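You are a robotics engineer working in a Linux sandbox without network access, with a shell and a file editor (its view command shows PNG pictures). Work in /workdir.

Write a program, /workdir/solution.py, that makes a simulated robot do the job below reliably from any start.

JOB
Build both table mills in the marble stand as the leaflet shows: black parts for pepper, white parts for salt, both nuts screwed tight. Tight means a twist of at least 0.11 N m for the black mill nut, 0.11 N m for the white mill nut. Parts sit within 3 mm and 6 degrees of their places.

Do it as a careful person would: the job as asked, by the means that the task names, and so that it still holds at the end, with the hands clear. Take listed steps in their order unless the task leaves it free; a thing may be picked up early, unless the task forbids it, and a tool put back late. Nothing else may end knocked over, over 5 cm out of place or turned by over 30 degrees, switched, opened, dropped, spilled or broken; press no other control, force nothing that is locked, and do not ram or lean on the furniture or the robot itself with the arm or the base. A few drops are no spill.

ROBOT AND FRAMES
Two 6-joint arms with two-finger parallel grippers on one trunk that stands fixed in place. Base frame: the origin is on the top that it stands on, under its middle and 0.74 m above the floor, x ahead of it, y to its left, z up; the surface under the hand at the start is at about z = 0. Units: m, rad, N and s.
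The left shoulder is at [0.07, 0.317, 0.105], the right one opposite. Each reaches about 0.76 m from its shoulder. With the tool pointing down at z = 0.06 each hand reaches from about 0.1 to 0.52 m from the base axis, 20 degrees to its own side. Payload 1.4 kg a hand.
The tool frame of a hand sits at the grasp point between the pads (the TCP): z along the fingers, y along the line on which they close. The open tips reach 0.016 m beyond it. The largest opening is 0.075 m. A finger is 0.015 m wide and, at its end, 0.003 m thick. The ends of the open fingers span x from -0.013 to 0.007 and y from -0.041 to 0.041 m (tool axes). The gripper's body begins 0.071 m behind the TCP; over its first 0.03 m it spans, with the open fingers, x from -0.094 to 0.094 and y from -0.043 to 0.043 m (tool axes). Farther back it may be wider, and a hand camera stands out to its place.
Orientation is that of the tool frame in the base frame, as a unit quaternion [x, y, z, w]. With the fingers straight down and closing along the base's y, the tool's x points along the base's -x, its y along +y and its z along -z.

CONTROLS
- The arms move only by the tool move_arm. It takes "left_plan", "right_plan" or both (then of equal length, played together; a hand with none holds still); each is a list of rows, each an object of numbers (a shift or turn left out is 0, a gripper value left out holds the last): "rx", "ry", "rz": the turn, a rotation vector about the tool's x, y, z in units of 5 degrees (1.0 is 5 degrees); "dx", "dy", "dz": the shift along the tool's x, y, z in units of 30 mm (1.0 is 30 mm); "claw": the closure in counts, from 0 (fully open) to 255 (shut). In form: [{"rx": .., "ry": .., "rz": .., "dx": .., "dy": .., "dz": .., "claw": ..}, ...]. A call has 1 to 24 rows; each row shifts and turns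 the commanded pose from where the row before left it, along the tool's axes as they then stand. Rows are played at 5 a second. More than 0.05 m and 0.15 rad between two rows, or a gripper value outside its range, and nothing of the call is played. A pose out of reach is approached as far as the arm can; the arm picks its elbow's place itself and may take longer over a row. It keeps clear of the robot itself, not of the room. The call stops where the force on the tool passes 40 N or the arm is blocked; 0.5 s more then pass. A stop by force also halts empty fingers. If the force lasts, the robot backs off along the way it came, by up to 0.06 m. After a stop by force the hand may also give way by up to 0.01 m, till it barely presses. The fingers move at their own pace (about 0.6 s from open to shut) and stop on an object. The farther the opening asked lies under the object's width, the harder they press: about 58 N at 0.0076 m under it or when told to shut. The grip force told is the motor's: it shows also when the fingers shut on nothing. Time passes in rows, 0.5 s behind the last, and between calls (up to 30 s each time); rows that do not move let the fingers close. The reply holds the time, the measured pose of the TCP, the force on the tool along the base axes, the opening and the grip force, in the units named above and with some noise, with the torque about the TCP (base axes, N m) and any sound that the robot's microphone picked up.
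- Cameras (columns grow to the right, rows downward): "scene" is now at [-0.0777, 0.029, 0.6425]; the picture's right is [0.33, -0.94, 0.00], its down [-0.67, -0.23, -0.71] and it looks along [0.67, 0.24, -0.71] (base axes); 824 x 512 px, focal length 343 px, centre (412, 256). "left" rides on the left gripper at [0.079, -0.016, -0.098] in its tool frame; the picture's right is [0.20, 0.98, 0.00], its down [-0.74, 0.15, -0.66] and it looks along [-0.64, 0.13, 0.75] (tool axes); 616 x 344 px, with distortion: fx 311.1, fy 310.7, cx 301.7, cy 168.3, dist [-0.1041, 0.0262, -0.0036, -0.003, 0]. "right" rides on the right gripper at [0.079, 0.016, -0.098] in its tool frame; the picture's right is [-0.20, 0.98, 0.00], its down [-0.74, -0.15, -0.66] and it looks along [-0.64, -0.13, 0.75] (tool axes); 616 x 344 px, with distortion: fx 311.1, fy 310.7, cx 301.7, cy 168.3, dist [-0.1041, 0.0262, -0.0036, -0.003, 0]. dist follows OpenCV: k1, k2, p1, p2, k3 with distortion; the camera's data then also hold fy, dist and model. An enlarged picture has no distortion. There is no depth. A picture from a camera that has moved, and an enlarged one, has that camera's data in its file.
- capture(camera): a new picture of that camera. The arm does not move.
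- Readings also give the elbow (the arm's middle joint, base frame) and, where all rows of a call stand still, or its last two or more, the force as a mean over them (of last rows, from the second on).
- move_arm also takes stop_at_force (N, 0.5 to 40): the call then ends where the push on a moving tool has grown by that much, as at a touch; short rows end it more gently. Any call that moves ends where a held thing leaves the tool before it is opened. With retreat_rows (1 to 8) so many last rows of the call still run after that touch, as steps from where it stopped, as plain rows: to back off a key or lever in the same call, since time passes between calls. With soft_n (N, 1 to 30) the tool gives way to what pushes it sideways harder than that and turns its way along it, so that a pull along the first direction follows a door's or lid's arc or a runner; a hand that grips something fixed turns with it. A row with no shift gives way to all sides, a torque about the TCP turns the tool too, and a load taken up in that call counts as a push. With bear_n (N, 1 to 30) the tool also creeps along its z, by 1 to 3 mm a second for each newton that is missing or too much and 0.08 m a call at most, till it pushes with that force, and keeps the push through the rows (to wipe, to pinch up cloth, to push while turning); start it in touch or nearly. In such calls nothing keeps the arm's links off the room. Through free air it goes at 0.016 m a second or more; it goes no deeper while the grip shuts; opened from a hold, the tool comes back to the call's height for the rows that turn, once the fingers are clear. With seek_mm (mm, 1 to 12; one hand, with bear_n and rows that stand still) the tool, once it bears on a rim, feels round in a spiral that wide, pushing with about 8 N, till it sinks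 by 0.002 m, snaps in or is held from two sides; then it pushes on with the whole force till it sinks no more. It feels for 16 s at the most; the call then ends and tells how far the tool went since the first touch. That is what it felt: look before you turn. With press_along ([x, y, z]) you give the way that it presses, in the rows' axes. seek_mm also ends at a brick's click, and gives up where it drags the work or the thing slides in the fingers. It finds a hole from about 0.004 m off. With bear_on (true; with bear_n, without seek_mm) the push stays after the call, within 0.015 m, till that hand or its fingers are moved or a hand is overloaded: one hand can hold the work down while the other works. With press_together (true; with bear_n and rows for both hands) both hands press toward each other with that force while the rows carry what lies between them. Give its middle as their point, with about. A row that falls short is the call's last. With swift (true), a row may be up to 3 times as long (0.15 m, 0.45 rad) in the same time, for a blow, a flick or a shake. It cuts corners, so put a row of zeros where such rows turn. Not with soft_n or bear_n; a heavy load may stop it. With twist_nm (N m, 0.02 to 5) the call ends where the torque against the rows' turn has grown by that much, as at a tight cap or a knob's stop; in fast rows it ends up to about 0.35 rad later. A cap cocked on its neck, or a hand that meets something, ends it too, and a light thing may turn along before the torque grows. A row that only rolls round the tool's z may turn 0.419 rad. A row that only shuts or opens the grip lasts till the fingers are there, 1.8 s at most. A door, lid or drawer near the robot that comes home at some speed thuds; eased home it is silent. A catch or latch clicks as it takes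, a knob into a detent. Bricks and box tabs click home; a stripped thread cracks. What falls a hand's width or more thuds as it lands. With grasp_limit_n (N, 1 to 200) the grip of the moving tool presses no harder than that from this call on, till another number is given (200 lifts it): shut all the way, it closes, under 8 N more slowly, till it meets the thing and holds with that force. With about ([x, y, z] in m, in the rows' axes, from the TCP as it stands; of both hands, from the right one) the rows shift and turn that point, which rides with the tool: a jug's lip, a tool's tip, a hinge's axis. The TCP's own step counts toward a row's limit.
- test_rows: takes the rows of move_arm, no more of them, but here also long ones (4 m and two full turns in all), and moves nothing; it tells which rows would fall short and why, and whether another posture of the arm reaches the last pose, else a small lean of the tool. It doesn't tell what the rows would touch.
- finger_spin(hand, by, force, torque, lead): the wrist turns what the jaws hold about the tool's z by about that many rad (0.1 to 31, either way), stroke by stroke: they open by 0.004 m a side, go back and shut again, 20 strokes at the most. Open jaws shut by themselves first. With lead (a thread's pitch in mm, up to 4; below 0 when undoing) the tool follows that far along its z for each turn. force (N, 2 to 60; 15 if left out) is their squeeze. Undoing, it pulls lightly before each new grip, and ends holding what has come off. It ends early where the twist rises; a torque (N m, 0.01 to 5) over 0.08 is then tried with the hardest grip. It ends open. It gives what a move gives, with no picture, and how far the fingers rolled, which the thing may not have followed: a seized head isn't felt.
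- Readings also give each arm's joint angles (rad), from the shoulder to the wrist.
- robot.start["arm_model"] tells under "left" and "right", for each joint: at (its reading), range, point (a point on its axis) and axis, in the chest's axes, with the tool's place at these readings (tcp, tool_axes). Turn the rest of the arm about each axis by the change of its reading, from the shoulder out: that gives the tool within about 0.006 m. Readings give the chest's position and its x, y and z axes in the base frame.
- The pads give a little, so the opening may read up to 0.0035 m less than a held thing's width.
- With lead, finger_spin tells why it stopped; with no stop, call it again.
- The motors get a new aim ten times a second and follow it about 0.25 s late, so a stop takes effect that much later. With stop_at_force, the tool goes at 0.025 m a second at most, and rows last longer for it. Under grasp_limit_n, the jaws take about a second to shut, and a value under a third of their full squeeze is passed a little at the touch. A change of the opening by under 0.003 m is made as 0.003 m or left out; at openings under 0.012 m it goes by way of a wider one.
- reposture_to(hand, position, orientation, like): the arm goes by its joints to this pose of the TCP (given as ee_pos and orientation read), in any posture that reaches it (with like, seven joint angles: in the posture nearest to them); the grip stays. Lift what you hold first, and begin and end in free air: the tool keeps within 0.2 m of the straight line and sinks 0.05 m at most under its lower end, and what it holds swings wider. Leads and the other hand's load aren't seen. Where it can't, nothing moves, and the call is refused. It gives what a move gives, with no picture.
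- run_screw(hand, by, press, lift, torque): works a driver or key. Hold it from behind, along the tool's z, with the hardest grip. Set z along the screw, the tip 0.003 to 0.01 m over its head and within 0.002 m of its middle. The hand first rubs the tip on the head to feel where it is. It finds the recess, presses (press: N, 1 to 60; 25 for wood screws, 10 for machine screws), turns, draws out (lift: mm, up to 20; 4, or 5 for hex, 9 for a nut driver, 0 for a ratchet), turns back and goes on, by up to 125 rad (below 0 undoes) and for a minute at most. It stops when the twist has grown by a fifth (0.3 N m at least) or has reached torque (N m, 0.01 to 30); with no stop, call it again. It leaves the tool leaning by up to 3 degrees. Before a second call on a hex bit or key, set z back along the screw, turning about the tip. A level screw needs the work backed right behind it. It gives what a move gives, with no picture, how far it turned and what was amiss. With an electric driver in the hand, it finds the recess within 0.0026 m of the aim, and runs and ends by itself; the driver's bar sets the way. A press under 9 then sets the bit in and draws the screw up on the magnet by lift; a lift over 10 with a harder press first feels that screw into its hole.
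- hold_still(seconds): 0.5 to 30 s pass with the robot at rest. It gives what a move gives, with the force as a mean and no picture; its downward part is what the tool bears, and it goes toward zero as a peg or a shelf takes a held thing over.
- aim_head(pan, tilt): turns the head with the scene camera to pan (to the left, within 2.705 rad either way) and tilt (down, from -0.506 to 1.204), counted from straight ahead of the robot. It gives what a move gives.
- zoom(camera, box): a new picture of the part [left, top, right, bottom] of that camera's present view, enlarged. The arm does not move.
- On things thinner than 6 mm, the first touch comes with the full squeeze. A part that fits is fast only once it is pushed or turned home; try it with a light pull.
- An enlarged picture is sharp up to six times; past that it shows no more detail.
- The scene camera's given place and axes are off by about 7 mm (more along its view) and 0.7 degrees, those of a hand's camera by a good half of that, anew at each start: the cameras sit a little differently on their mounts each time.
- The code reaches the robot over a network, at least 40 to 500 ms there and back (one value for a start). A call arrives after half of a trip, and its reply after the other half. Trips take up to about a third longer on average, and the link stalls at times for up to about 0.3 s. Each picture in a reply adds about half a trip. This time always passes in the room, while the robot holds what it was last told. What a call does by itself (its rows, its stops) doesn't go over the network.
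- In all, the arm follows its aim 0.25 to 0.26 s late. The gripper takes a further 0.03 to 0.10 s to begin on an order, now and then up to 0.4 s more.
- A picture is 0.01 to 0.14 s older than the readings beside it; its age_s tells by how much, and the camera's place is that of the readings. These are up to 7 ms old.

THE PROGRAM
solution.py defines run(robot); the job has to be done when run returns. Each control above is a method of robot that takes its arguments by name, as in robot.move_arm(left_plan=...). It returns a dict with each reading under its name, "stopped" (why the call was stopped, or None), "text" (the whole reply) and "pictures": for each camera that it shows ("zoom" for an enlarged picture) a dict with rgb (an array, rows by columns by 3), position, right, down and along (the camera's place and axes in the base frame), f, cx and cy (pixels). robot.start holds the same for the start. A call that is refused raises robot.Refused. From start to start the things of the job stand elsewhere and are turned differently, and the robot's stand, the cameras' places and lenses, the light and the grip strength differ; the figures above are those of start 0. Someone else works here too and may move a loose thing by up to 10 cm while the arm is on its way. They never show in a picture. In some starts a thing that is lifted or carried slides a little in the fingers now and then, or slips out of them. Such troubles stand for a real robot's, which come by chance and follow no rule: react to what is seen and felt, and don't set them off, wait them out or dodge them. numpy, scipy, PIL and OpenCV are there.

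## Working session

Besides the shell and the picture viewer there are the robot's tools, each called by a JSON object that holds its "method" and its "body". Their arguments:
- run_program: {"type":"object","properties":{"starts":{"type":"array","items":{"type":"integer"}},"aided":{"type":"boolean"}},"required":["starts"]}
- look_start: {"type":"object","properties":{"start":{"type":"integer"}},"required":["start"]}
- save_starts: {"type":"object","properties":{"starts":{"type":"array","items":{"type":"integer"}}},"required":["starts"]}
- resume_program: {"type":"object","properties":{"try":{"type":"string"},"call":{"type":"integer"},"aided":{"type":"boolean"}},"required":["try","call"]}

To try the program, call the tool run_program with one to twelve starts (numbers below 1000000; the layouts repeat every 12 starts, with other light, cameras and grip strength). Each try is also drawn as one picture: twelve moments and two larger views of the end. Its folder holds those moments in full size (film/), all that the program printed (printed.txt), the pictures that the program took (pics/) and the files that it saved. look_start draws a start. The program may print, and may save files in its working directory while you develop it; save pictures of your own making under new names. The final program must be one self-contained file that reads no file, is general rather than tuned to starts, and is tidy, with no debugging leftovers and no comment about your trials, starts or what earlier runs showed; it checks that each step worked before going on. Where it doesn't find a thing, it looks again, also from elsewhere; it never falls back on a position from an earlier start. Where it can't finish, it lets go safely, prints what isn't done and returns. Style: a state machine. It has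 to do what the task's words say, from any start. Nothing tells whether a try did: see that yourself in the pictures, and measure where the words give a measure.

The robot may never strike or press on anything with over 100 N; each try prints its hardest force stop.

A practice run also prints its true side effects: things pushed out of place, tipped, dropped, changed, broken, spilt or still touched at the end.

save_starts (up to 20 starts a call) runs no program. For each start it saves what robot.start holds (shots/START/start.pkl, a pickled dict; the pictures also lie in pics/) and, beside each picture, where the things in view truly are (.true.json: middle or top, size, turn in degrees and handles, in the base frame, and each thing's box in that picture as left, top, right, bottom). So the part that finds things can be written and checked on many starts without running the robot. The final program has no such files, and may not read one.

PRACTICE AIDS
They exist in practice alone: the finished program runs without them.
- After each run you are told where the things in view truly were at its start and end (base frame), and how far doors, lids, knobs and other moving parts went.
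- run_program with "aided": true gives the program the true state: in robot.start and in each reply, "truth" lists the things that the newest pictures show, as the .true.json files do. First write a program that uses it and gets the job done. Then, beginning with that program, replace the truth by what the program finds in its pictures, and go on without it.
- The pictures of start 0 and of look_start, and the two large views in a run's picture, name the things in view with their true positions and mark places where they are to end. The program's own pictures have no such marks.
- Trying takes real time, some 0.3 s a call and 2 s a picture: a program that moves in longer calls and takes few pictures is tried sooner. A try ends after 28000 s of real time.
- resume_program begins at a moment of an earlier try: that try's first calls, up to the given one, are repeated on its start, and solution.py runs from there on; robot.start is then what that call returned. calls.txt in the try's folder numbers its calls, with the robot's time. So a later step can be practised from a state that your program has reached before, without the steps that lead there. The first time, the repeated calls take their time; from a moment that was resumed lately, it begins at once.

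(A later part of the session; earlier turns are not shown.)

```bash
cd /workdir; cat dev/p5_survey.py dev/p6_plan.py
```

```text
# ---------------------------------------------------------------------------------- the survey

class TopView(View):
    """A camera's whole view, laid flat on the table in cells of 1 mm, and what in it is not wood."""

    FAR, LEFT, ROWS, COLUMNS = 0.85, 0.85, 950, 1560

    def __init__(self, camera, tiles):
        size = camera.whole.size
        views = [camera.enlarge((vec(i, j) + 0.5) * size / tiles, tiles) for i in range(tiles) for j in range(tiles)]
        eye = views[0].eye
        super().__init__(dict(rgb=np.zeros((self.ROWS, self.COLUMNS, 3)), position=eye, f=eye[2] / MM,
                              right=(0, -1, 0), down=(-1, 0, 0), along=-UP,
                              cx=(self.LEFT - eye[1]) / MM, cy=(self.FAR - eye[0]) / MM))
        self.x, self.y = self.FAR - (np.arange(self.ROWS) + 0.5) * MM, self.LEFT - (np.arange(self.COLUMNS) + 0.5) * MM
        self.seen = np.zeros((self.ROWS, self.COLUMNS), bool)
        cells = np.stack(np.broadcast_arrays(self.x[:, None], self.y, 0.0), axis=-1).astype(np.float32)
        for view in views:
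            pixels = view.project(cells).astype(np.float32)
            inside = view.holds(pixels, -1.5)
            self.rgb[inside] = cv2.remap(view.rgb, pixels, None, cv2.INTER_LINEAR, borderMode=cv2.BORDER_REPLICATE)[inside]
            self.seen |= inside
        self.tell_from_wood()

    def tell_from_wood(self):
        smooth = cv2.GaussianBlur(self.rgb, (0, 0), 0.9) + 1.0
        few = smooth[::4, ::4][self.seen[::4, ::4] & (self.x[::4, None] < 0.6) & (np.abs(self.y[::4]) < 0.6)]
        warmth = few[:, 0] / few[:, 2]
        warm = few[(warmth > np.percentile(warmth, 55)) & (norm(few) > np.median(norm(few)))]
        self.wood = unit(np.median(unit(warm), axis=0)).astype(np.float32)
        light = smooth @ self.wood
        tint = norm(smooth - light[..., None] * self.wood) / np.maximum(light, 0.3 * np.median(norm(warm)))
        woody = ((tint < 0.04) & self.seen & (light > 0.3 * np.median(norm(warm))))[::4, ::4].astype(np.float32) + 1e-4
        around = cv2.GaussianBlur(light[::4, ::4] * woody, (0, 0), 6) / cv2.GaussianBlur(woody, (0, 0), 6)
        self.light = light / cv2.resize(around, light.shape[::-1])
        self.green = smooth[..., 1] / smooth[..., 0] / (self.wood[1] / self.wood[0])
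        self.red = self.seen & (self.green < 0.6) & (self.light > 0.3)
        self.foreign = self.seen * np.maximum(np.clip((tint - 0.035) / 0.07, 0, 1), np.clip((0.58 - self.light) / 0.2, 0, 1))

    def shadow(self, solids, grow=0):
        """The cells that these solids cover."""
        mask = np.zeros(self.seen.shape, np.uint8)
        for shape, pose in solids:
            for corners in pose.point(shape.hulls):
                corners[:, 2] = np.minimum(corners[:, 2], self.eye[2] - 0.03)
                cv2.fillConvexPoly(mask, cv2.convexHull(np.round(self.project(corners)).astype(np.int32)), 1)
        return cv2.dilate(mask, disc(grow)) > 0

    def blobs(self, image, sigma):
        """How much each cell is the middle of a bright round spot of about this size."""
        shrink = max(1, int(sigma / 3))
        small = cv2.GaussianBlur(image.astype(np.float32), (0, 0), sigma)[::shrink, ::shrink]
        xx, yy, xy = (cv2.Sobel(small, cv2.CV_32F, *order) / 4 for order in ((2, 0), (0, 2), (1, 1)))
        roundness = -(xx + yy) / 2 - np.hypot((xx - yy) / 2, xy)
        spread = np.float32([[1 / shrink, 0, 0], [0, 1 / shrink, 0]])
        return cv2.warpAffine(roundness, spread, image.shape[::-1], flags=cv2.INTER_LINEAR | cv2.WARP_INVERSE_MAP) * (sigma / shrink) ** 2

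    def patches(self, mask, least):
        """The outlines, as points on the table, of the mask's patches of at least this many cells."""
        outlines = cv2.findContours(mask.astype(np.uint8), cv2.RETR_EXTERNAL, cv2.CHAIN_APPROX_NONE)[0]
        return [self.on_plane(outline[:, 0].astype(float)) for outline in outlines if cv2.contourArea(outline) >= least]


def disc(radius):
    return cv2.getStructuringElement(cv2.MORPH_ELLIPSE, (2 * radius + 1,) * 2)


def opened(mask, kernel):
    return cv2.morphologyEx(mask.astype(np.uint8), cv2.MORPH_OPEN, kernel) > 0


def prism(outline, height):
    return Block([(x / MM, y / MM, z) for x, y, *_ in outline for z in (0, height / MM)]), ORIGIN


def find_room(top):
    """The wall on the left, the wall ahead and the leaflets that lean before it."""
    x = np.arange(0.15, 0.6, 0.004)
    ys, slopes = np.arange(0.38, 0.84, MM), np.linspace(-0.04, 0.04, 9)
    lines = np.stack(np.broadcast_arrays(x, ys[:, None, None] + slopes[:, None] * (x - 0.35), 0.0), axis=-1)
    light = np.log(cv2.GaussianBlur(top.rgb.sum(axis=2), (0, 0), 1.5) + 10)
    inner, outer = (top.project(lines + (0, side * 0.004, 0)) for side in (-1, 1))
    step = np.median((top.sample(light, inner) - top.sample(light, outer)) * top.sample(np.float32(top.seen), outer), axis=-1).max(axis=1)
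    left = ys[np.argmax(step)] if step.max() > 0.1 else top.LEFT
    between = (top.y < left - 0.05) & (top.y > -0.4)
    walled = (top.foreign[:, between] > 0.4).mean(axis=1) > 0.9
    ahead = top.x[walled & (top.x > 0.4)].min(initial=top.FAR)
    room = [prism([(x, y) for x in (-0.4, 1.2) for y in (left, 1.4)], 1.0),
            prism([(x, y) for x in (ahead - 0.02, 1.4) for y in (-1.4, 1.4)], 1.0)]
    paper = (top.foreign > 0.4) & (top.x[:, None] < ahead) & (top.x[:, None] > 0.3) & (top.y < left)
    paper = opened(cv2.morphologyEx(paper.astype(np.uint8), cv2.MORPH_CLOSE, disc(2)), np.ones((140, 75), np.uint8))
    for outline in top.patches(paper, 0):
        if outline[:, 0].max() > ahead - 0.01:
            room.append(leaflet_on(outline))
    return room


def leaflet_on(outline):
    """A leaning leaflet whose foot is the longest straight stretch on the near side of this outline."""
    near = outline[outline[:, 0] < outline[:, 0].max() - 0.1]
    feet = [(np.round((near[:, 0] - slope * near[:, 1]) / 0.004), slope) for slope in np.linspace(-0.15, 0.15, 31)]
    rank, slope = max(feet, key=lambda foot: np.unique(foot[0], return_counts=True)[1].max())
    values, counts = np.unique(rank, return_counts=True)
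    foot = values[np.argmax(counts)] * 0.004
    ys = near[np.abs(near[:, 0] - slope * near[:, 1] - foot) < 0.012, 1]
    ends = (ys.min() - (0.3 if ys.min() < -0.5 else 0.0), ys.max())
    corners = [(foot + slope * y + back, y, z) for y in ends for back, z in ((0, 0), (0.15, 0.265), (0.2, 0.265), (0.2, 0))]
    return Block(np.array(corners) / MM), ORIGIN


def find_stand(top, world, arms):
    """Finds the marble stand, and which of its wells has the white label."""
    marble = opened((top.green > 1.2) & (top.light > 0.35) & top.seen & ~top.shadow(world.BODY + world.room + arms), disc(4))
    guesses = [world.stand] if world.stand else []
    for outline in top.patches(cv2.morphologyEx(marble.astype(np.uint8), cv2.MORPH_CLOSE, disc(8)), 5000):
        middle, sides, angle = cv2.minAreaRect(np.float32(outline[:, :2]))
        middle = at_height(top.on_plane(top.project(at_height(middle, 0)), 0.8 * STAND.height), 0)
        guesses += [Pose(middle, rot(UP * np.radians(angle + 90 * (sides[0] < sides[1]) + turn))) for turn in (0, 180)]
    letters = np.mgrid[-0.025:0.025:40j, -0.008:0.008:12j, 0:0:1j].reshape(3, -1).T
    built = [mill for mill in world.mills if mill.parts]
    found = []
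    for guess in guesses:
        mills = [(mill.shape, Pose(guess.point(world.stand.local(mill.well)))) for mill in built]
        fit = Fit(top, STAND, guess, 0.008, tilt=(0.002, 0.002, 0.06), depth=0.0003, screens=mills + arms).run()
        ink = [top.sample(top.light, top.project(fit.pose.point(label + letters))) for label in LABELS]
        found.append((fit.score + min(0.2, max(np.std(shade) / np.median(shade) for shade in ink)), fit.pose, ink))
    score, pose, ink = max(found, key=lambda entry: entry[0], default=(0.0, None, None))
    if score < 0.7:
        raise Trouble("the marble stand is not in sight")
    if built:
        wells = [world.stand.local(mill.well) for mill in world.mills]
    else:
        wells = [WELLS[i] for i in np.argsort([np.mean((shade / np.median(shade)) ** 3) for shade in ink])]
    world.stand = Pose(at_height(pose.p, 0), rot(UP * bearing(pose.R[:, 0])))
    for mill, well in zip(world.mills, wells):
        mill.well = world.stand.point(well)


def find_board(top, camera, hidden):
    """The pose of the wooden parts board, known by its row of pegs; None if there is none."""
    spots = np.clip(top.blobs(np.clip(1 - top.light, 0, 0.5), 2.5), 0, 0.08) * ~hidden
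    spots = cv2.dilate(spots, disc(2))[::2, ::2]
    rows = []
    for angle in np.arange(0, np.pi, 0.035):
        shifts = [top.project(level(angle) * peg[0] + UP * 0.014) - top.project(UP * 0.014) for peg in PEGS]
        total = sum(np.roll(spots, np.round(-shift[::-1] / 2).astype(int), axis=(0, 1)) for shift in shifts)
        rows.append((total.max(), angle, np.unravel_index(total.argmax(), total.shape)))
    for _, angle, (row, column) in sorted(rows, reverse=True)[:3]:
        guess = Pose(at_height(top.on_plane(vec(column, row) * 2, 0.014), 0), rot(UP * angle))
        view = camera.look(guess.point(BOARD.corners), 0.02)
        fit = Fit(view, BOARD, guess, 0.004, tilt=(0.003, 0.003, 0.04), depth=0.001).run()
        if fit.score > 0.5:
            return fit.pose
    return None


def colour_of(fit):
    return "white" if fit.paleness() > 1.1 else "black"


def stances(kind, lying):
    """The axes that a part may have on the table, each with the height of the part's middle."""
    shape = SHAPES[kind]
    either_way = shape.reversible
    if lying:
        return [(level(angle), shape.radius) for angle in np.arange(0, np.pi * (2 - either_way), np.pi / 6)]
    return [(axis, shape.height / 2) for axis in ([UP] if either_way or kind == "jar" else [UP, -UP])]


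class Spot:
    """A round patch in a top view that may be a part."""

    KINDS = {19: ("jar", "crown"), 9: ("ring", "cone", "nut"), 4: ("spring",)}      # by the patch's size in cells

    def __init__(self, top, cell, size, floor, promise):
        self.top, self.cell, self.size, self.floor, self.promise = top, cell, size, floor, promise
        self.index, self.view, self.best = (int(cell[1]), int(cell[0])), None, None

    def guesses(self, kind, lying):
        shape = SHAPES[kind]
        marks = {"jar": (0.092, 0.045), "crown": (0.05, 0.025)}.get(kind, (0.6 * shape.height,))
        for (axis, height), mark in itertools.product(stances(kind, lying), marks):
            point = self.top.on_plane(self.cell, self.floor + height + axis[2] * (mark - shape.height / 2))
            yield Pose.along(point - axis * mark, axis)

    def try_out(self, camera, kinds, lying, screens, slack):
        """Fits these kinds of part here, and keeps the best."""
        reach = {4: 0.025, 9: 0.04, 19: 0.1}[self.size]
        for kind in set(kinds) & set(self.KINDS[self.size]):
            self.view = self.view or camera.look(self.top.on_plane(self.cell, self.floor + 0.5 * reach), reach)
            for guess in self.guesses(kind, lying):
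                tilt = vec(0.05, 0.05, 0.2) if lying else slack
                fit = Fit(self.view, SHAPES[kind], guess, 0.002 + 0.0006 * self.size, tilt, 0.001 + 0.2 * slack, screens)
                thing = self.judge(kind, fit.run(1 if lying else 2))
                if self.best is None or thing.score > self.best.score:
                    self.best = thing

    def judge(self, kind, fit):
        """Weighs a fit by its edges and by whether the part's body differs from the wood."""
        fill = self.top.sample(self.top.foreign, self.top.project(fit.skin())).mean() / (0.25 if kind in STEEL else 0.55)
        thing = Thing(kind, colour_of(fit), fit.pose, fit.score * min(1.0, fill) * min(1.0, fit.share / 0.6))
        thing.fit = fit
        axis = unit(fit.pose.axis * (vec(1, 1, 0) if thing.lying else UP))
        middle = self.top.on_plane(self.top.project(thing.middle), self.floor + thing.rest_height)
        thing.pose = Pose.along(middle - axis * thing.shape.height / 2, axis)
        thing.score -= 0.0 if thing.upright else 0.05
        return thing


class Survey:
    """Finds the loose parts in a camera's top view. `slack` (rad) tells how truly that camera is placed."""

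    SURE, LIKELY = 0.72, 0.57

    def __init__(self, camera, top, world, screens, slack, credible):
        self.camera, self.top, self.world, self.slack, self.credible = camera, top, world, slack, credible
        self.screens = world.furniture() + screens
        self.hidden = top.shadow(self.screens) | ~top.seen
        self.other_job = ((ndimage.distance_transform_edt(~opened(top.red, disc(4))) < 10)
                          | (ndimage.distance_transform_edt(~opened(top.red, disc(25))) < 110)) & top.red.any()
        self.things, self.known = [], []

    def free(self):
        known = [(thing.shape, thing.pose) for thing in self.things] + self.world.pegs()
        return ~(self.hidden | self.top.shadow(known, 2))

    def spots(self, size):
        """The round patches of this size that have wood around them and that nothing explains yet."""
        top, free = self.top, self.free()
        odd = top.foreign * free
        crowd = np.float32(top.foreign > 0.3) * (0.5 + 0.5 * np.float32(free))
        roundness = top.blobs(odd, size)
        peaks = (roundness == cv2.dilate(roundness, np.ones((3 * size,) * 2))) & (roundness > (0.05 if size < 9 else 0.11))
        around, spots = np.array(circle(0, 0, 0, 1))[:, :2], []
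        for row, column in zip(*np.nonzero(peaks & free & ~self.other_job)):
            cell = vec(column, row)
            filled = np.mean([top.sample(odd, cell + around * size * reach) for reach in (0.4, 0.8, 1.2)])
            alone = 1 - np.mean(top.sample(crowd, cell + around * (2.3 * size + 6)))
            if filled > 0.5 and alone > (0.7 if size < 9 else 0.4) and self.world.within_reach(top.on_plane(cell)):
                spots.append(Spot(top, cell, size, self.world.floor(top.on_plane(cell, 0.015)), alone + filled))
        return sorted(spots, key=lambda spot: -spot.promise)[:16]

    def run(self, wanted):
        """Looks for the `wanted` parts: standing ones first, from large to small, then lying ones."""
        doubtful = []
        for size, kinds in Spot.KINDS.items():
            for spot in self.spots(size):
                if any(kind in kinds for kind, _ in less(wanted, self.things)) and self.free()[spot.index]:
                    spot.try_out(self.camera, kinds, False, self.screens, self.slack)
                    if spot.best.among(self.known) or not self.credible(spot.best):
                        continue
                    if spot.best.score > self.SURE:
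                        self.things.append(spot.best)
                    else:
                        doubtful.append(spot)
        lacking = [kind for kind, _ in less(wanted, self.things)]
        for spot in doubtful:
            if self.free()[spot.index]:
                spot.try_out(self.camera, lacking, True, self.screens, self.slack)
        for spot in sorted(doubtful, key=lambda spot: -spot.best.score - 0.3 * spot.promise):
            needed = (spot.best.kind, spot.best.colour) in less(wanted, self.things)
            if needed and spot.best.score > self.LIKELY and self.free()[spot.index] and self.credible(spot.best):
                self.things.append(spot.best)
        self.doubtful = doubtful
        return self.things

    def clutter(self, known):
        """Blocks that enclose whatever else is on the table; what is broad may also be tall."""
        rest = opened((self.top.foreign > 0.5) & self.free() & ~self.top.shadow(self.screens + [(thing.shape, thing.pose) for thing in known], 12), disc(5))
        broad = opened(rest, disc(36))
        return [prism(outline[::3], height) for mask, height in ((rest, 0.035), (broad, 0.21))
                for outline in self.top.patches(mask, 150) if self.world.within_reach(outline).any()]

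# ---------------------------------------------------------------------------------- planning

PARK = vec(0.0, -0.5, 1.1, 0.97, 0.0, 0.0)      # out of the head camera's sight of the table
TURNS = np.arange(-np.pi, np.pi, np.pi / 18)


def grid(*ranges):
    return [values.ravel() for values in np.meshgrid(*ranges, indexing="ij")]


def filling(shape):
    """Small balls (x, y, z, radius) just under a part's skin."""
    return np.array([(*point, 3) for r, low, high in shape.drums
                     for z in np.linspace(low + 3, high - 3, int((high - low) / 25) + 2)
                     for point in circle(0, 0, z, r - 3)[:40:5 if r > 7 else 40]]) * MM


class Planner:
    """Judges an arm's postures against solids, and finds ways among them."""

    MARGIN = 0.012

    def __init__(self, arm, solids, opening, chance):
        self.arm, self.chain, self.solids, self.chance = arm, arm.chain, solids, chance
        self.carried = self.chain.hand_balls(opening)
        self.carried[:, 3] += np.minimum(0.06 * norm(self.carried[:, :3] - TIPS), 0.01)
        if arm.load:
            load = filling(arm.load.shape)
            self.carried = np.vstack([self.carried, np.c_[arm.grip.point(load[:, :3]), load[:, 3]]])

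    def room(self, q):
        """For each posture, the least gap to a solid or to the arm itself, and the lowest point's height."""
        centres, radii = self.chain.balls(q, self.carried)
        hand, upper = slice(0, len(self.carried) + 2, 3), slice(-5, None)
        own = norm(centres[..., hand, None, :] - centres[..., None, upper, :]) - radii[hand, None] - radii[upper]
        gaps = np.minimum(clearance(self.solids, centres[..., :-2, :], radii[:-2]), own.min(axis=(-1, -2)))
        return gaps, (centres[..., 2] - radii).min(axis=-1)

    def judge(self, p, R, floor=0.0):
        """Takes rows of tool poses. Gives their postures and, by row, the least slack and room."""
        q, slack = self.chain.solve(p, np.broadcast_to(R, p.shape + (3,)))
        slack = slack.min(axis=1)
        room = np.full(len(p), -1.0)
        if (slack > 0.04).any():
            gaps, lowest = self.room(q[slack > 0.04])
            room[slack > 0.04] = np.where(lowest.min(axis=1) > floor - 0.004, gaps.min(axis=1), -1.0)
        return q, slack, room

    @staticmethod
    def discomfort(slack, room):
        return 3 * np.maximum(0.25 - slack, 0) + 80 * np.maximum(0.012 - room, 0) + 300 * np.maximum(0.002 - room, 0)

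    def near(self, q):
        """Postures above and behind this one."""
        p, R = self.chain.links(q)[:2]
        shifts = np.array([way * length for way in (UP, -R[:, 2]) for length in (0.03, 0.07, 0.12)])
        moved, slack = self.chain.solve(p + shifts, np.broadcast_to(R, (len(shifts), 3, 3)))
        raised = [q + vec(0, -back, fold, 0, 0, 0) for back in (0.2, 0.45, 0.8) for fold in (0.0, 0.6 * back)]
        return list(moved[slack > 0]) + raised + [vec(q[0], -0.3, 1.3, 1.2, 0, 0)]

    def passable(self, a, b, ends, margin):
        """Whether the even move from a to b keeps the margin; near the `ends` of the way, less will do."""
        count = int(max(norm(self.chain.links(a)[0] - self.chain.links(b)[0]) / 0.01, np.abs(b - a).max() / 0.03)) + 2
        q = np.linspace(a, b, count)
        p, _, (*_, wrist), _ = self.chain.links(q)
        out = np.sum((wrist - self.chain.base)[:, :2] * np.c_[np.cos(q[:, 0]), np.sin(q[:, 0])], axis=1)
        needed = np.min([gap - 0.002 + 0.25 * norm(p - place) for place, gap in ends], axis=0)
        return out.min() > 0.04 and np.all(np.minimum(*self.room(q)) > np.minimum(needed, margin))

    def route(self, goal):
        """The shortest free way from the arm's posture to this one, over a growing set of stops."""
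        stops = [self.arm.posture, goal]
        ends = [(self.chain.links(q)[0], min(gaps[0] for gaps in self.room(q[None]))) for q in stops]
        stops += [np.clip(q, Chain.LOW + 0.05, Chain.HIGH - 0.05) for end in stops for q in self.near(end)]
        for margin in self.MARGIN * vec(1.5, 1.0, 0.7, 0.4):
            q = np.array(stops)
            q = q[(np.minimum(*self.room(q)) > margin / 2) | (np.arange(len(q)) < 2)]
            p = self.chain.links(q)[0]
            lengths, free = cdist(p, p) + 0.1 * cdist(q, q) + 0.03, set()
            while (before := shortest_path(lengths, indices=1, return_predecessors=True)[1])[0] >= 0:
                way = [0]
                while way[-1] != 1:
                    way.append(before[way[-1]])
                for i, j in zip(way, way[1:]):
                    if (i, j) not in free and not self.passable(q[i], q[j], ends, margin):
                        lengths[i, j] = lengths[j, i] = 0.0
                        break
                    free.add((i, j))
                else:
                    return q[way]
            more = q[self.chance.integers(len(q), size=16)] + self.chance.normal(0, 0.25, (16, 6))
            stops += list(np.clip(more, Chain.LOW + 0.05, Chain.HIGH - 0.05))
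        raise Trouble(f"there is no free way for the {self.arm.name} arm")

    def vantage(self, points, screens, leans, across=None):
        """A posture from which the hand's camera sees these points well; if asked, from `across` a line of sight."""
        camera = self.arm.camera
        yaw, lean, distance = grid(TURNS + self.chance.uniform(0, 0.17), leans, (0.21, 0.25, 0.3, 0.36, 0.44))
        R = pointing(yaw, lean)
        sight = R @ camera.sight
        eyes = points.mean(axis=0) - distance[:, None] * sight
        q, slack, room = self.judge((eyes - R @ camera.place)[:, None], R[:, None], floor=0.03)
        good = (room > 0.02) & (slack > 0.1)
        if not good.any():
            return np.inf, None
        hidden = [np.any([shape.hides(pose, eyes[good], point) for shape, pose in screens], axis=0) for point in points]
        cost = 4 * np.mean(hidden, axis=0) + 2.5 * distance[good] + 10 * (0.04 - room[good]) + np.maximum(0.3 - slack[good], 0)
        if across is not None:
            cost += 2 * (sight[good] @ across) ** 2
        return cost.min(), q[good][np.argmin(cost), 0]


class Crew:
    """The arms and the head camera, with what they know of the table."""

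    def __init__(self, robot):
        self.link = Link(robot)
        self.left, self.right = self.arms = Arm(self.link, "left", 1), Arm(self.link, "right", -1)
        self.world, self.head, self.chance = World(), None, np.random.default_rng(0)

    def planner(self, arm, opening=None, without=()):
        other = self.right if arm is self.left else self.left
        return Planner(arm, self.world.solids(without) + [other.body()], opening or arm.opening, self.chance)

    def travel(self, arm, posture):
        arm.sweep(self.planner(arm).route(posture))
        goal = Pose(*arm.chain.links(posture)[:2])
        if norm(arm.pose.p - goal.p) > 0.03:
            raise Trouble(f"the {arm.name} arm did not get to where it was sent")
        arm.check_load()

    def park(self, arm):
        if np.abs(arm.posture - PARK).max() > 0.15:
            self.travel(arm, PARK)

    def wake(self):
        """Raises both hands straight off the table, parks them and trues all cameras."""
        for arm in self.arms:
            tips, yaw = arm.pose.point(TIPS), arm.posture[0]
            arm.slide(tips_at(tips + 0.03 * UP, pointing(yaw, 0.15)))
            arm.slide(tips_at(at_height(tips, 0.22) - 0.02 * level(yaw), pointing(yaw, 0.55)))
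            arm.camera.true_up()
            arm.sweep([arm.posture, PARK])
            arm.camera.true_up()
        self.head = HeadCamera(self.link)
```

```bash
cd /workdir; cat dev/p7_scout.py dev/p8_pick.py
```

```text
# ---------------------------------------------------------------------------------- looking about

class Scout:
    """Keeps the world up to date."""

    def __init__(self, crew):
        self.crew, self.world = crew, crew.world
        self.last_glance = self.blind = None
        self.mistaken = []      # Things that a close look did not bear out

    def credible(self, thing):
        return not any(thing.kind == other.kind and norm(thing.middle - other.middle) < 0.015 for other in self.mistaken)

    def survey(self):
        """Looks over the whole table with the head camera."""
        world, head = self.world, self.crew.head
        top = TopView(head, 3)
        arms = [arm.body(0.85) for arm in self.crew.arms]
        world.room = world.room or find_room(top)
        find_stand(top, world, arms)
        survey = Survey(head, top, world, arms, 0.01, self.credible)
        world.board = find_board(top, head, survey.hidden) or world.board
        screens = survey.screens + [(thing.shape, thing.pose) for thing in world.loose if thing.kind == "jar"]
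        kept = [thing for thing in world.loose if thing.hidden(screens, top.eye)]
        found = survey.run(less(world.wanted(), kept + [arm.load for arm in self.crew.arms if arm.load]))
        world.loose = found + [thing for thing in kept if not thing.among(found)]
        world.clutter = survey.clutter(kept)
        cells = np.stack(grid(np.arange(0, 0.7, 0.015), np.arange(-0.5, 0.8, 0.015), [0.008]), axis=1)
        cells = cells[world.within_reach(cells) & (clearance(world.solids(), cells[:, None], 0.0) > 0.004)]
        self.blind = cells[top.sample(np.float32(~survey.free()), top.project(cells)) > 0.5]
        self.last_glance = self.glance()

    def glance(self):
        arms = [arm.body(1.2) for arm in self.crew.arms]
        return TopView(self.crew.head, 1), arms, list(self.world.loose)

    def unchanged(self):
        """Whether a glance shows the table as it was, but for what the arms did since."""
        (before, arms_before, things), (now, arms, _) = self.last_glance, self.glance()
        taken = [(thing.shape, thing.pose) for thing in things if thing not in self.world.loose]
        mills = [(drum(36, 165), Pose(mill.well)) for mill in self.world.mills]
        expected = now.shadow(arms_before + arms + taken + mills + self.world.room, 14)
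        changed = opened(np.abs(now.foreign - before.foreign) > 0.5, disc(3)) & ~expected
        self.last_glance = now, arms, list(self.world.loose)
        return not changed.any()

    def search(self):
        """Looks with a hand's camera into the largest stretch of table that no camera has seen yet."""
        crew, world = self.crew, self.world
        crowd = cdist(self.blind, self.blind) < 0.07
        patch = crowd[np.argmax(crowd.sum(axis=1) * (1.3 - norm(self.blind - world.stand.p)))]
        points, self.blind = self.blind[patch], self.blind[~patch]
        marks = points[:: len(points) // 8 + 1]
        views = [(*crew.planner(arm, WIDEST).vantage(marks, world.solids(), (0.0, 0.3, 0.6)), arm) for arm in crew.arms]
        cost, posture, arm = min(views, key=lambda view: view[0])
        if cost > 4.5:
            return
        arm.open(WIDEST)
        crew.travel(arm, posture)
        top = TopView(arm.camera, 2)
        known = [(thing.shape, thing.pose) for thing in world.loose]
        survey = Survey(arm.camera, top, world, [arm.body() for arm in crew.arms], 0.06, self.credible)
        survey.hidden |= np.hypot(top.x[:, None] - marks[:, 0].mean(), top.y - marks[:, 1].mean()) > 0.17
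        survey.known = world.loose
        world.loose += survey.run(less(world.wanted(), world.loose))
        seen = top.sample(np.float32(~(survey.hidden | top.shadow(survey.screens + known, 25))), top.project(self.blind))
        self.blind = self.blind[seen < 0.5]
        crew.park(arm)

# ---------------------------------------------------------------------------------- picking and putting down

HOLDS = {"jar": 0.076, "spring": 0.005, "ring": 0.012, "cone": 0.011, "crown": 0.025, "nut": 0.005}  # fingertips' height
TOPPLES = {"jar": 0.25, "spring": 0.55, "ring": 0.8, "cone": 0.5, "crown": 0.65, "nut": 0.8}   # tilts that it rights itself from
GRIP_FORCE = 30
# Heights of a part's underside over the well's floor: where it may catch on its way in, and where it is let go.
GATES = {"jar": [0.014], "spring": [0.148], "ring": [0.148, 0.102], "cone": [0.148], "crown": [0.148, 0.104], "nut": [0.148]}
RELEASES = {"jar": 0.0, "spring": 0.104, "ring": 0.096, "cone": 0.116, "crown": 0.090, "nut": 0.146}


class Gone(Trouble):
    """A part is not where it was thought to be."""


def table_leans(kind):
    """The leans at which the hand can bring a part down on the table."""
    return np.arange(-0.5, {"jar": 1.21, "crown": 0.76}.get(kind, 0.66), 0.05)


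class Picker:
    """Takes parts off the table and puts them down again."""

    BACK = 0.08     # how far behind a grasp the hand stops for its first look

    def __init__(self, crew):
        self.crew, self.world = crew, crew.world

    def leans_over(self, mill, kind, leans):
        """Which of these leans let the left hand bring a part over its mill."""
        yaw, lean = grid(TURNS, leans)
        R = pointing(yaw, lean)
        tips = mill.well + UP * (HOLDS[kind] + GATES[kind][0] + 0.025)
        slack = self.crew.left.chain.solve(tips - R @ TIPS, R)[1].reshape(len(TURNS), -1)
        return (slack > 0.15).sum(axis=0) >= (7 if kind == "nut" else 3)

    def grasp(self, arm, thing, mill):
        """The cost and the tool's pose of this arm's best grasp, one that fits the part in or serves toward it."""
        shape, kind, axis = thing.shape, thing.kind, thing.pose.axis
        floor = thing.middle[2] - thing.rest_height
        yaws = bearing(axis) + vec(0, np.pi) if thing.lying else TURNS + self.crew.chance.uniform(0, 0.17)
        leans = np.arange(0.5 if kind == "jar" else 0.1, 0.66, 0.05) if thing.upright else np.arange(-0.5, 0.66, 0.05)
        yaw, lean = grid(yaws, leans)
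        R = pointing(yaw, lean)
        if thing.upright:
            tips = thing.pose.on_axis(HOLDS[kind])
            direct = np.tile(self.leans_over(mill, kind, leans), len(yaws)) & (arm is self.crew.left)
            cost = np.abs(lean - 0.35) + 1.5 * ~direct
        else:
            tips = at_height(thing.middle, floor + min(HOLDS[kind], HOLDS["nut"] if shape.height < 0.03 else 1))
            if thing.lying:
                depth = np.clip((shape.radius - 0.001 - 0.008 * np.abs(np.sin(lean))) / np.cos(lean), 0, 0.012)
                tips = thing.pose.on_axis(min(shape.height / 2, 0.065)) + R[..., 2] * depth[:, None]
            up = -np.einsum("nij,i->nj", R, axis)
            wanted = np.arctan2(up[:, 0], up[:, 2])[:, None] + np.pi * np.arange(1 + shape.reversible)
            cost = 3 * np.abs(wrap(wanted[..., None] - table_leans(kind))).min(axis=(1, 2))
        p = tips - R @ TIPS
        ways = [p - R[..., 2] * back for back in np.linspace(0, self.BACK, 5)] + [p + UP * 0.03]
        planner = self.crew.planner(arm, thing.opening, without=(thing, BOARD if floor > 0.005 else None, STAND if floor > 0.02 else None))
        q, slack, room = planner.judge(np.stack(ways, axis=1), R[:, None], floor)
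        cost = cost + planner.discomfort(slack, room) + 0.25 * np.abs(q[:, 0, 5]) + self.crew.chance.uniform(0, 0.1 + thing.tries, len(p))
        best = np.argmin(cost)
        return cost[best], Pose(p[best], R[best])

    def choose(self, things, mill):
        """The arm, the part and the grasp that promise the least trouble."""
        options = [(*self.grasp(arm, thing, mill), arm, thing) for thing in things for arm in self.crew.arms]
        cost, grasp, arm, thing = min(options, key=lambda option: option[0] + option[3].tries - option[3].score)
        if cost > 12:
            thing.tries += 1
            raise Trouble(f"neither hand can get at the {thing}")
        return arm, thing, grasp

    def look(self, arm, shape, guess, spread, tilt, others=()):
        view = arm.camera.look(guess.point(shape.corners), 1.5 * spread + 0.003)
        return Fit(view, shape, guess, spread, tilt, screens=arm.fingers() + list(others)).run()

    def recognise(self, arm, thing):
        """Finds the part from where the hand waits; it may be of a like kind, or lie otherwise than was thought."""
        screens = arm.fingers() + self.world.furniture()
        view = arm.camera.look(thing.pose.point(thing.shape.corners), 0.04)
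        first = Fit(view, thing.shape, thing.pose, 0.014, 0.07, screens=screens).run(4)
        view = arm.camera.look(first.pose.point(thing.shape.corners), 0.012 + thing.shape.radius / 2)
        middle, floor = first.pose.on_axis(thing.shape.height / 2), thing.middle[2] - thing.rest_height
        kinds = next(kinds for kinds in Spot.KINDS.values() if thing.kind in kinds)
        fits = [(thing.kind, Fit(view, thing.shape, first.pose, 0.003, 0.04, screens=screens).run())]
        for lying in (False, True):
            if fits[0][1].score > 0.8 and lying and not thing.lying:
                break
            for kind in [thing.kind] if lying or thing.shape.radius > 0.02 else kinds:
                for axis, _ in stances(kind, lying):
                    guess = Pose.along(middle - axis * SHAPES[kind].height / 2, axis)
                    fits.append((kind, Fit(view, SHAPES[kind], guess, 0.004, vec(0.07, 0.07, 0.2), 0.012, screens).run(1)))
        self.fits = fits
        kind, fit = max(fits, key=lambda entry: entry[1].evidence)
        if fit.score < 0.55 or fit.share < 0.35:
            raise Gone(f"the {thing} is not where it was seen")
        return Thing(kind, colour_of(fit), fit.pose, fit.score)

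    def pick(self, arm, thing, grasp):
        """Goes to the part and takes it. If it turns out to differ from what was known, only notes that."""
        arm.open(thing.opening)
        waiting = grasp.shifted(-grasp.axis * self.BACK)
        self.crew.travel(arm, arm.chain.solve(waiting.p, waiting.R)[0])
        seen = self.recognise(arm, thing)
        if seen.shape.reversible and seen.pose.axis @ thing.pose.axis < 0:
            seen.pose = Pose.along(seen.pose.on_axis(seen.shape.height), -seen.pose.axis)
        if str(seen) != str(thing) or angle_between(seen.pose.axis, thing.pose.axis) > 0.4 or norm(seen.middle - thing.middle) > 0.03:
            self.world.replace(thing, seen)
            return False
        turn = turn_onto(thing.pose.axis, seen.pose.axis)
        grip = grasp.turned(turn, thing.middle).shifted(seen.middle - thing.middle).inverse() * seen.pose
        self.close_in(arm, thing, seen.pose, grip)
        self.world.loose.remove(thing)
        arm.slide(arm.pose.shifted(UP * 0.03), step=0.008)
        arm.check_load()
        arm.review_grip()
        return True

    def close_in(self, arm, thing, pose, grip):
        """Steers the open hand, by its camera, until the part lies in it as `grip` says, and shuts it."""
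        for back in (0.035, 0.012, 0.0, 0.0, 0.0):
            goal = pose * grip.inverse()
            touched = arm.slide(goal.shifted(-goal.axis * back), step=0.008 if back else 0.004, stop_at_force=None if back > 0.02 else 12)
            fit = self.look(arm, thing.shape, pose, 0.005 if back > 0.02 else 0.003, 0.02)
            if fit.score < 0.45:
                raise Trouble(f"the {thing} was lost from sight")
            pose = fit.pose
            miss = norm(arm.pose.local(pose.on_axis(thing.shape.height / 2)) - grip.on_axis(thing.shape.height / 2))
            if not back and miss < (0.003 if touched else 0.0013):
                break
        if miss > 0.005:
            raise Trouble(f"the fingers did not get round the {thing}")
        arm.take(thing, pose, GRIP_FORCE)

    def put_down(self, arm):
        """Stands the held part, as upright as the hand can, on a free spot that suits the left hand."""
        thing, world = arm.load, self.world
        shape, grip = thing.shape, arm.grip
        spots = np.stack(grid(np.arange(0.16, 0.5, 0.02), np.arange(-0.16, 0.6, 0.02), [0.012]), axis=1)
        reach = norm((spots - self.crew.left.chain.base)[:, :2])
        space = clearance(world.solids(), spots[:, None], shape.radius, most=0.07)
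        merit = space - 0.2 * np.abs(reach - 0.33) - 0.05 * norm(spots - arm.pose.p)
        merit[(space < 0.02) | (reach < 0.2) | (reach > 0.5) | (norm(spots - arm.chain.base) > 0.58)] = -1
        order = np.argsort(-merit)[:60:3]
        leans = table_leans(thing.kind)
        heights = pointing(0.0, leans)[:, 2] @ grip.axis
        leans = leans[np.argsort(-(np.abs(heights) if shape.reversible else heights))[:4]]
        number, yaw, lean = grid(order, TURNS[::2], leans)
        R = pointing(yaw, lean)
        axis = R @ grip.axis
        tilt = np.arccos(np.abs(axis[:, 2]) if shape.reversible else axis[:, 2])
        outward = np.sum(unit(axis * vec(1, 1, 0)) * unit(spots[number] - self.crew.left.chain.base), axis=1)
        cost = 4 * tilt - 20 * merit[number] + np.where(tilt > TOPPLES[thing.kind], 3 - outward, 0)
        p = spots[number] - R @ grip.on_axis(shape.height / 2)
        p[:, 2] = -(grip.point(shape.corners) @ R[:, 2].T).min(axis=0)
        ways = np.stack([p, p + UP * 0.025, p - R[..., 2] * 0.06], axis=1)
        planner = self.crew.planner(arm, thing.opening)
        q, slack, room = planner.judge(ways, R[:, None])
        cost += planner.discomfort(slack, room) + 0.25 * np.abs(q[:, 0, 5])
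        best = np.argmin(cost)
        if room[best] < 0:
            raise Trouble(f"there is no free spot for the {thing}")
        self.crew.travel(arm, q[best, 1])
        arm.settle(Pose(p[best] + UP * 0.014, R[best]), 0.002)
        arm.slide(Pose(p[best] - UP * 0.016, R[best]), step=0.002, stop_at_force=6)
        thing.pose = arm.pose * grip
        arm.let_go()
        arm.slide(arm.pose.shifted(-arm.pose.axis * 0.06), step=0.01)
        world.replace(None, thing)
```

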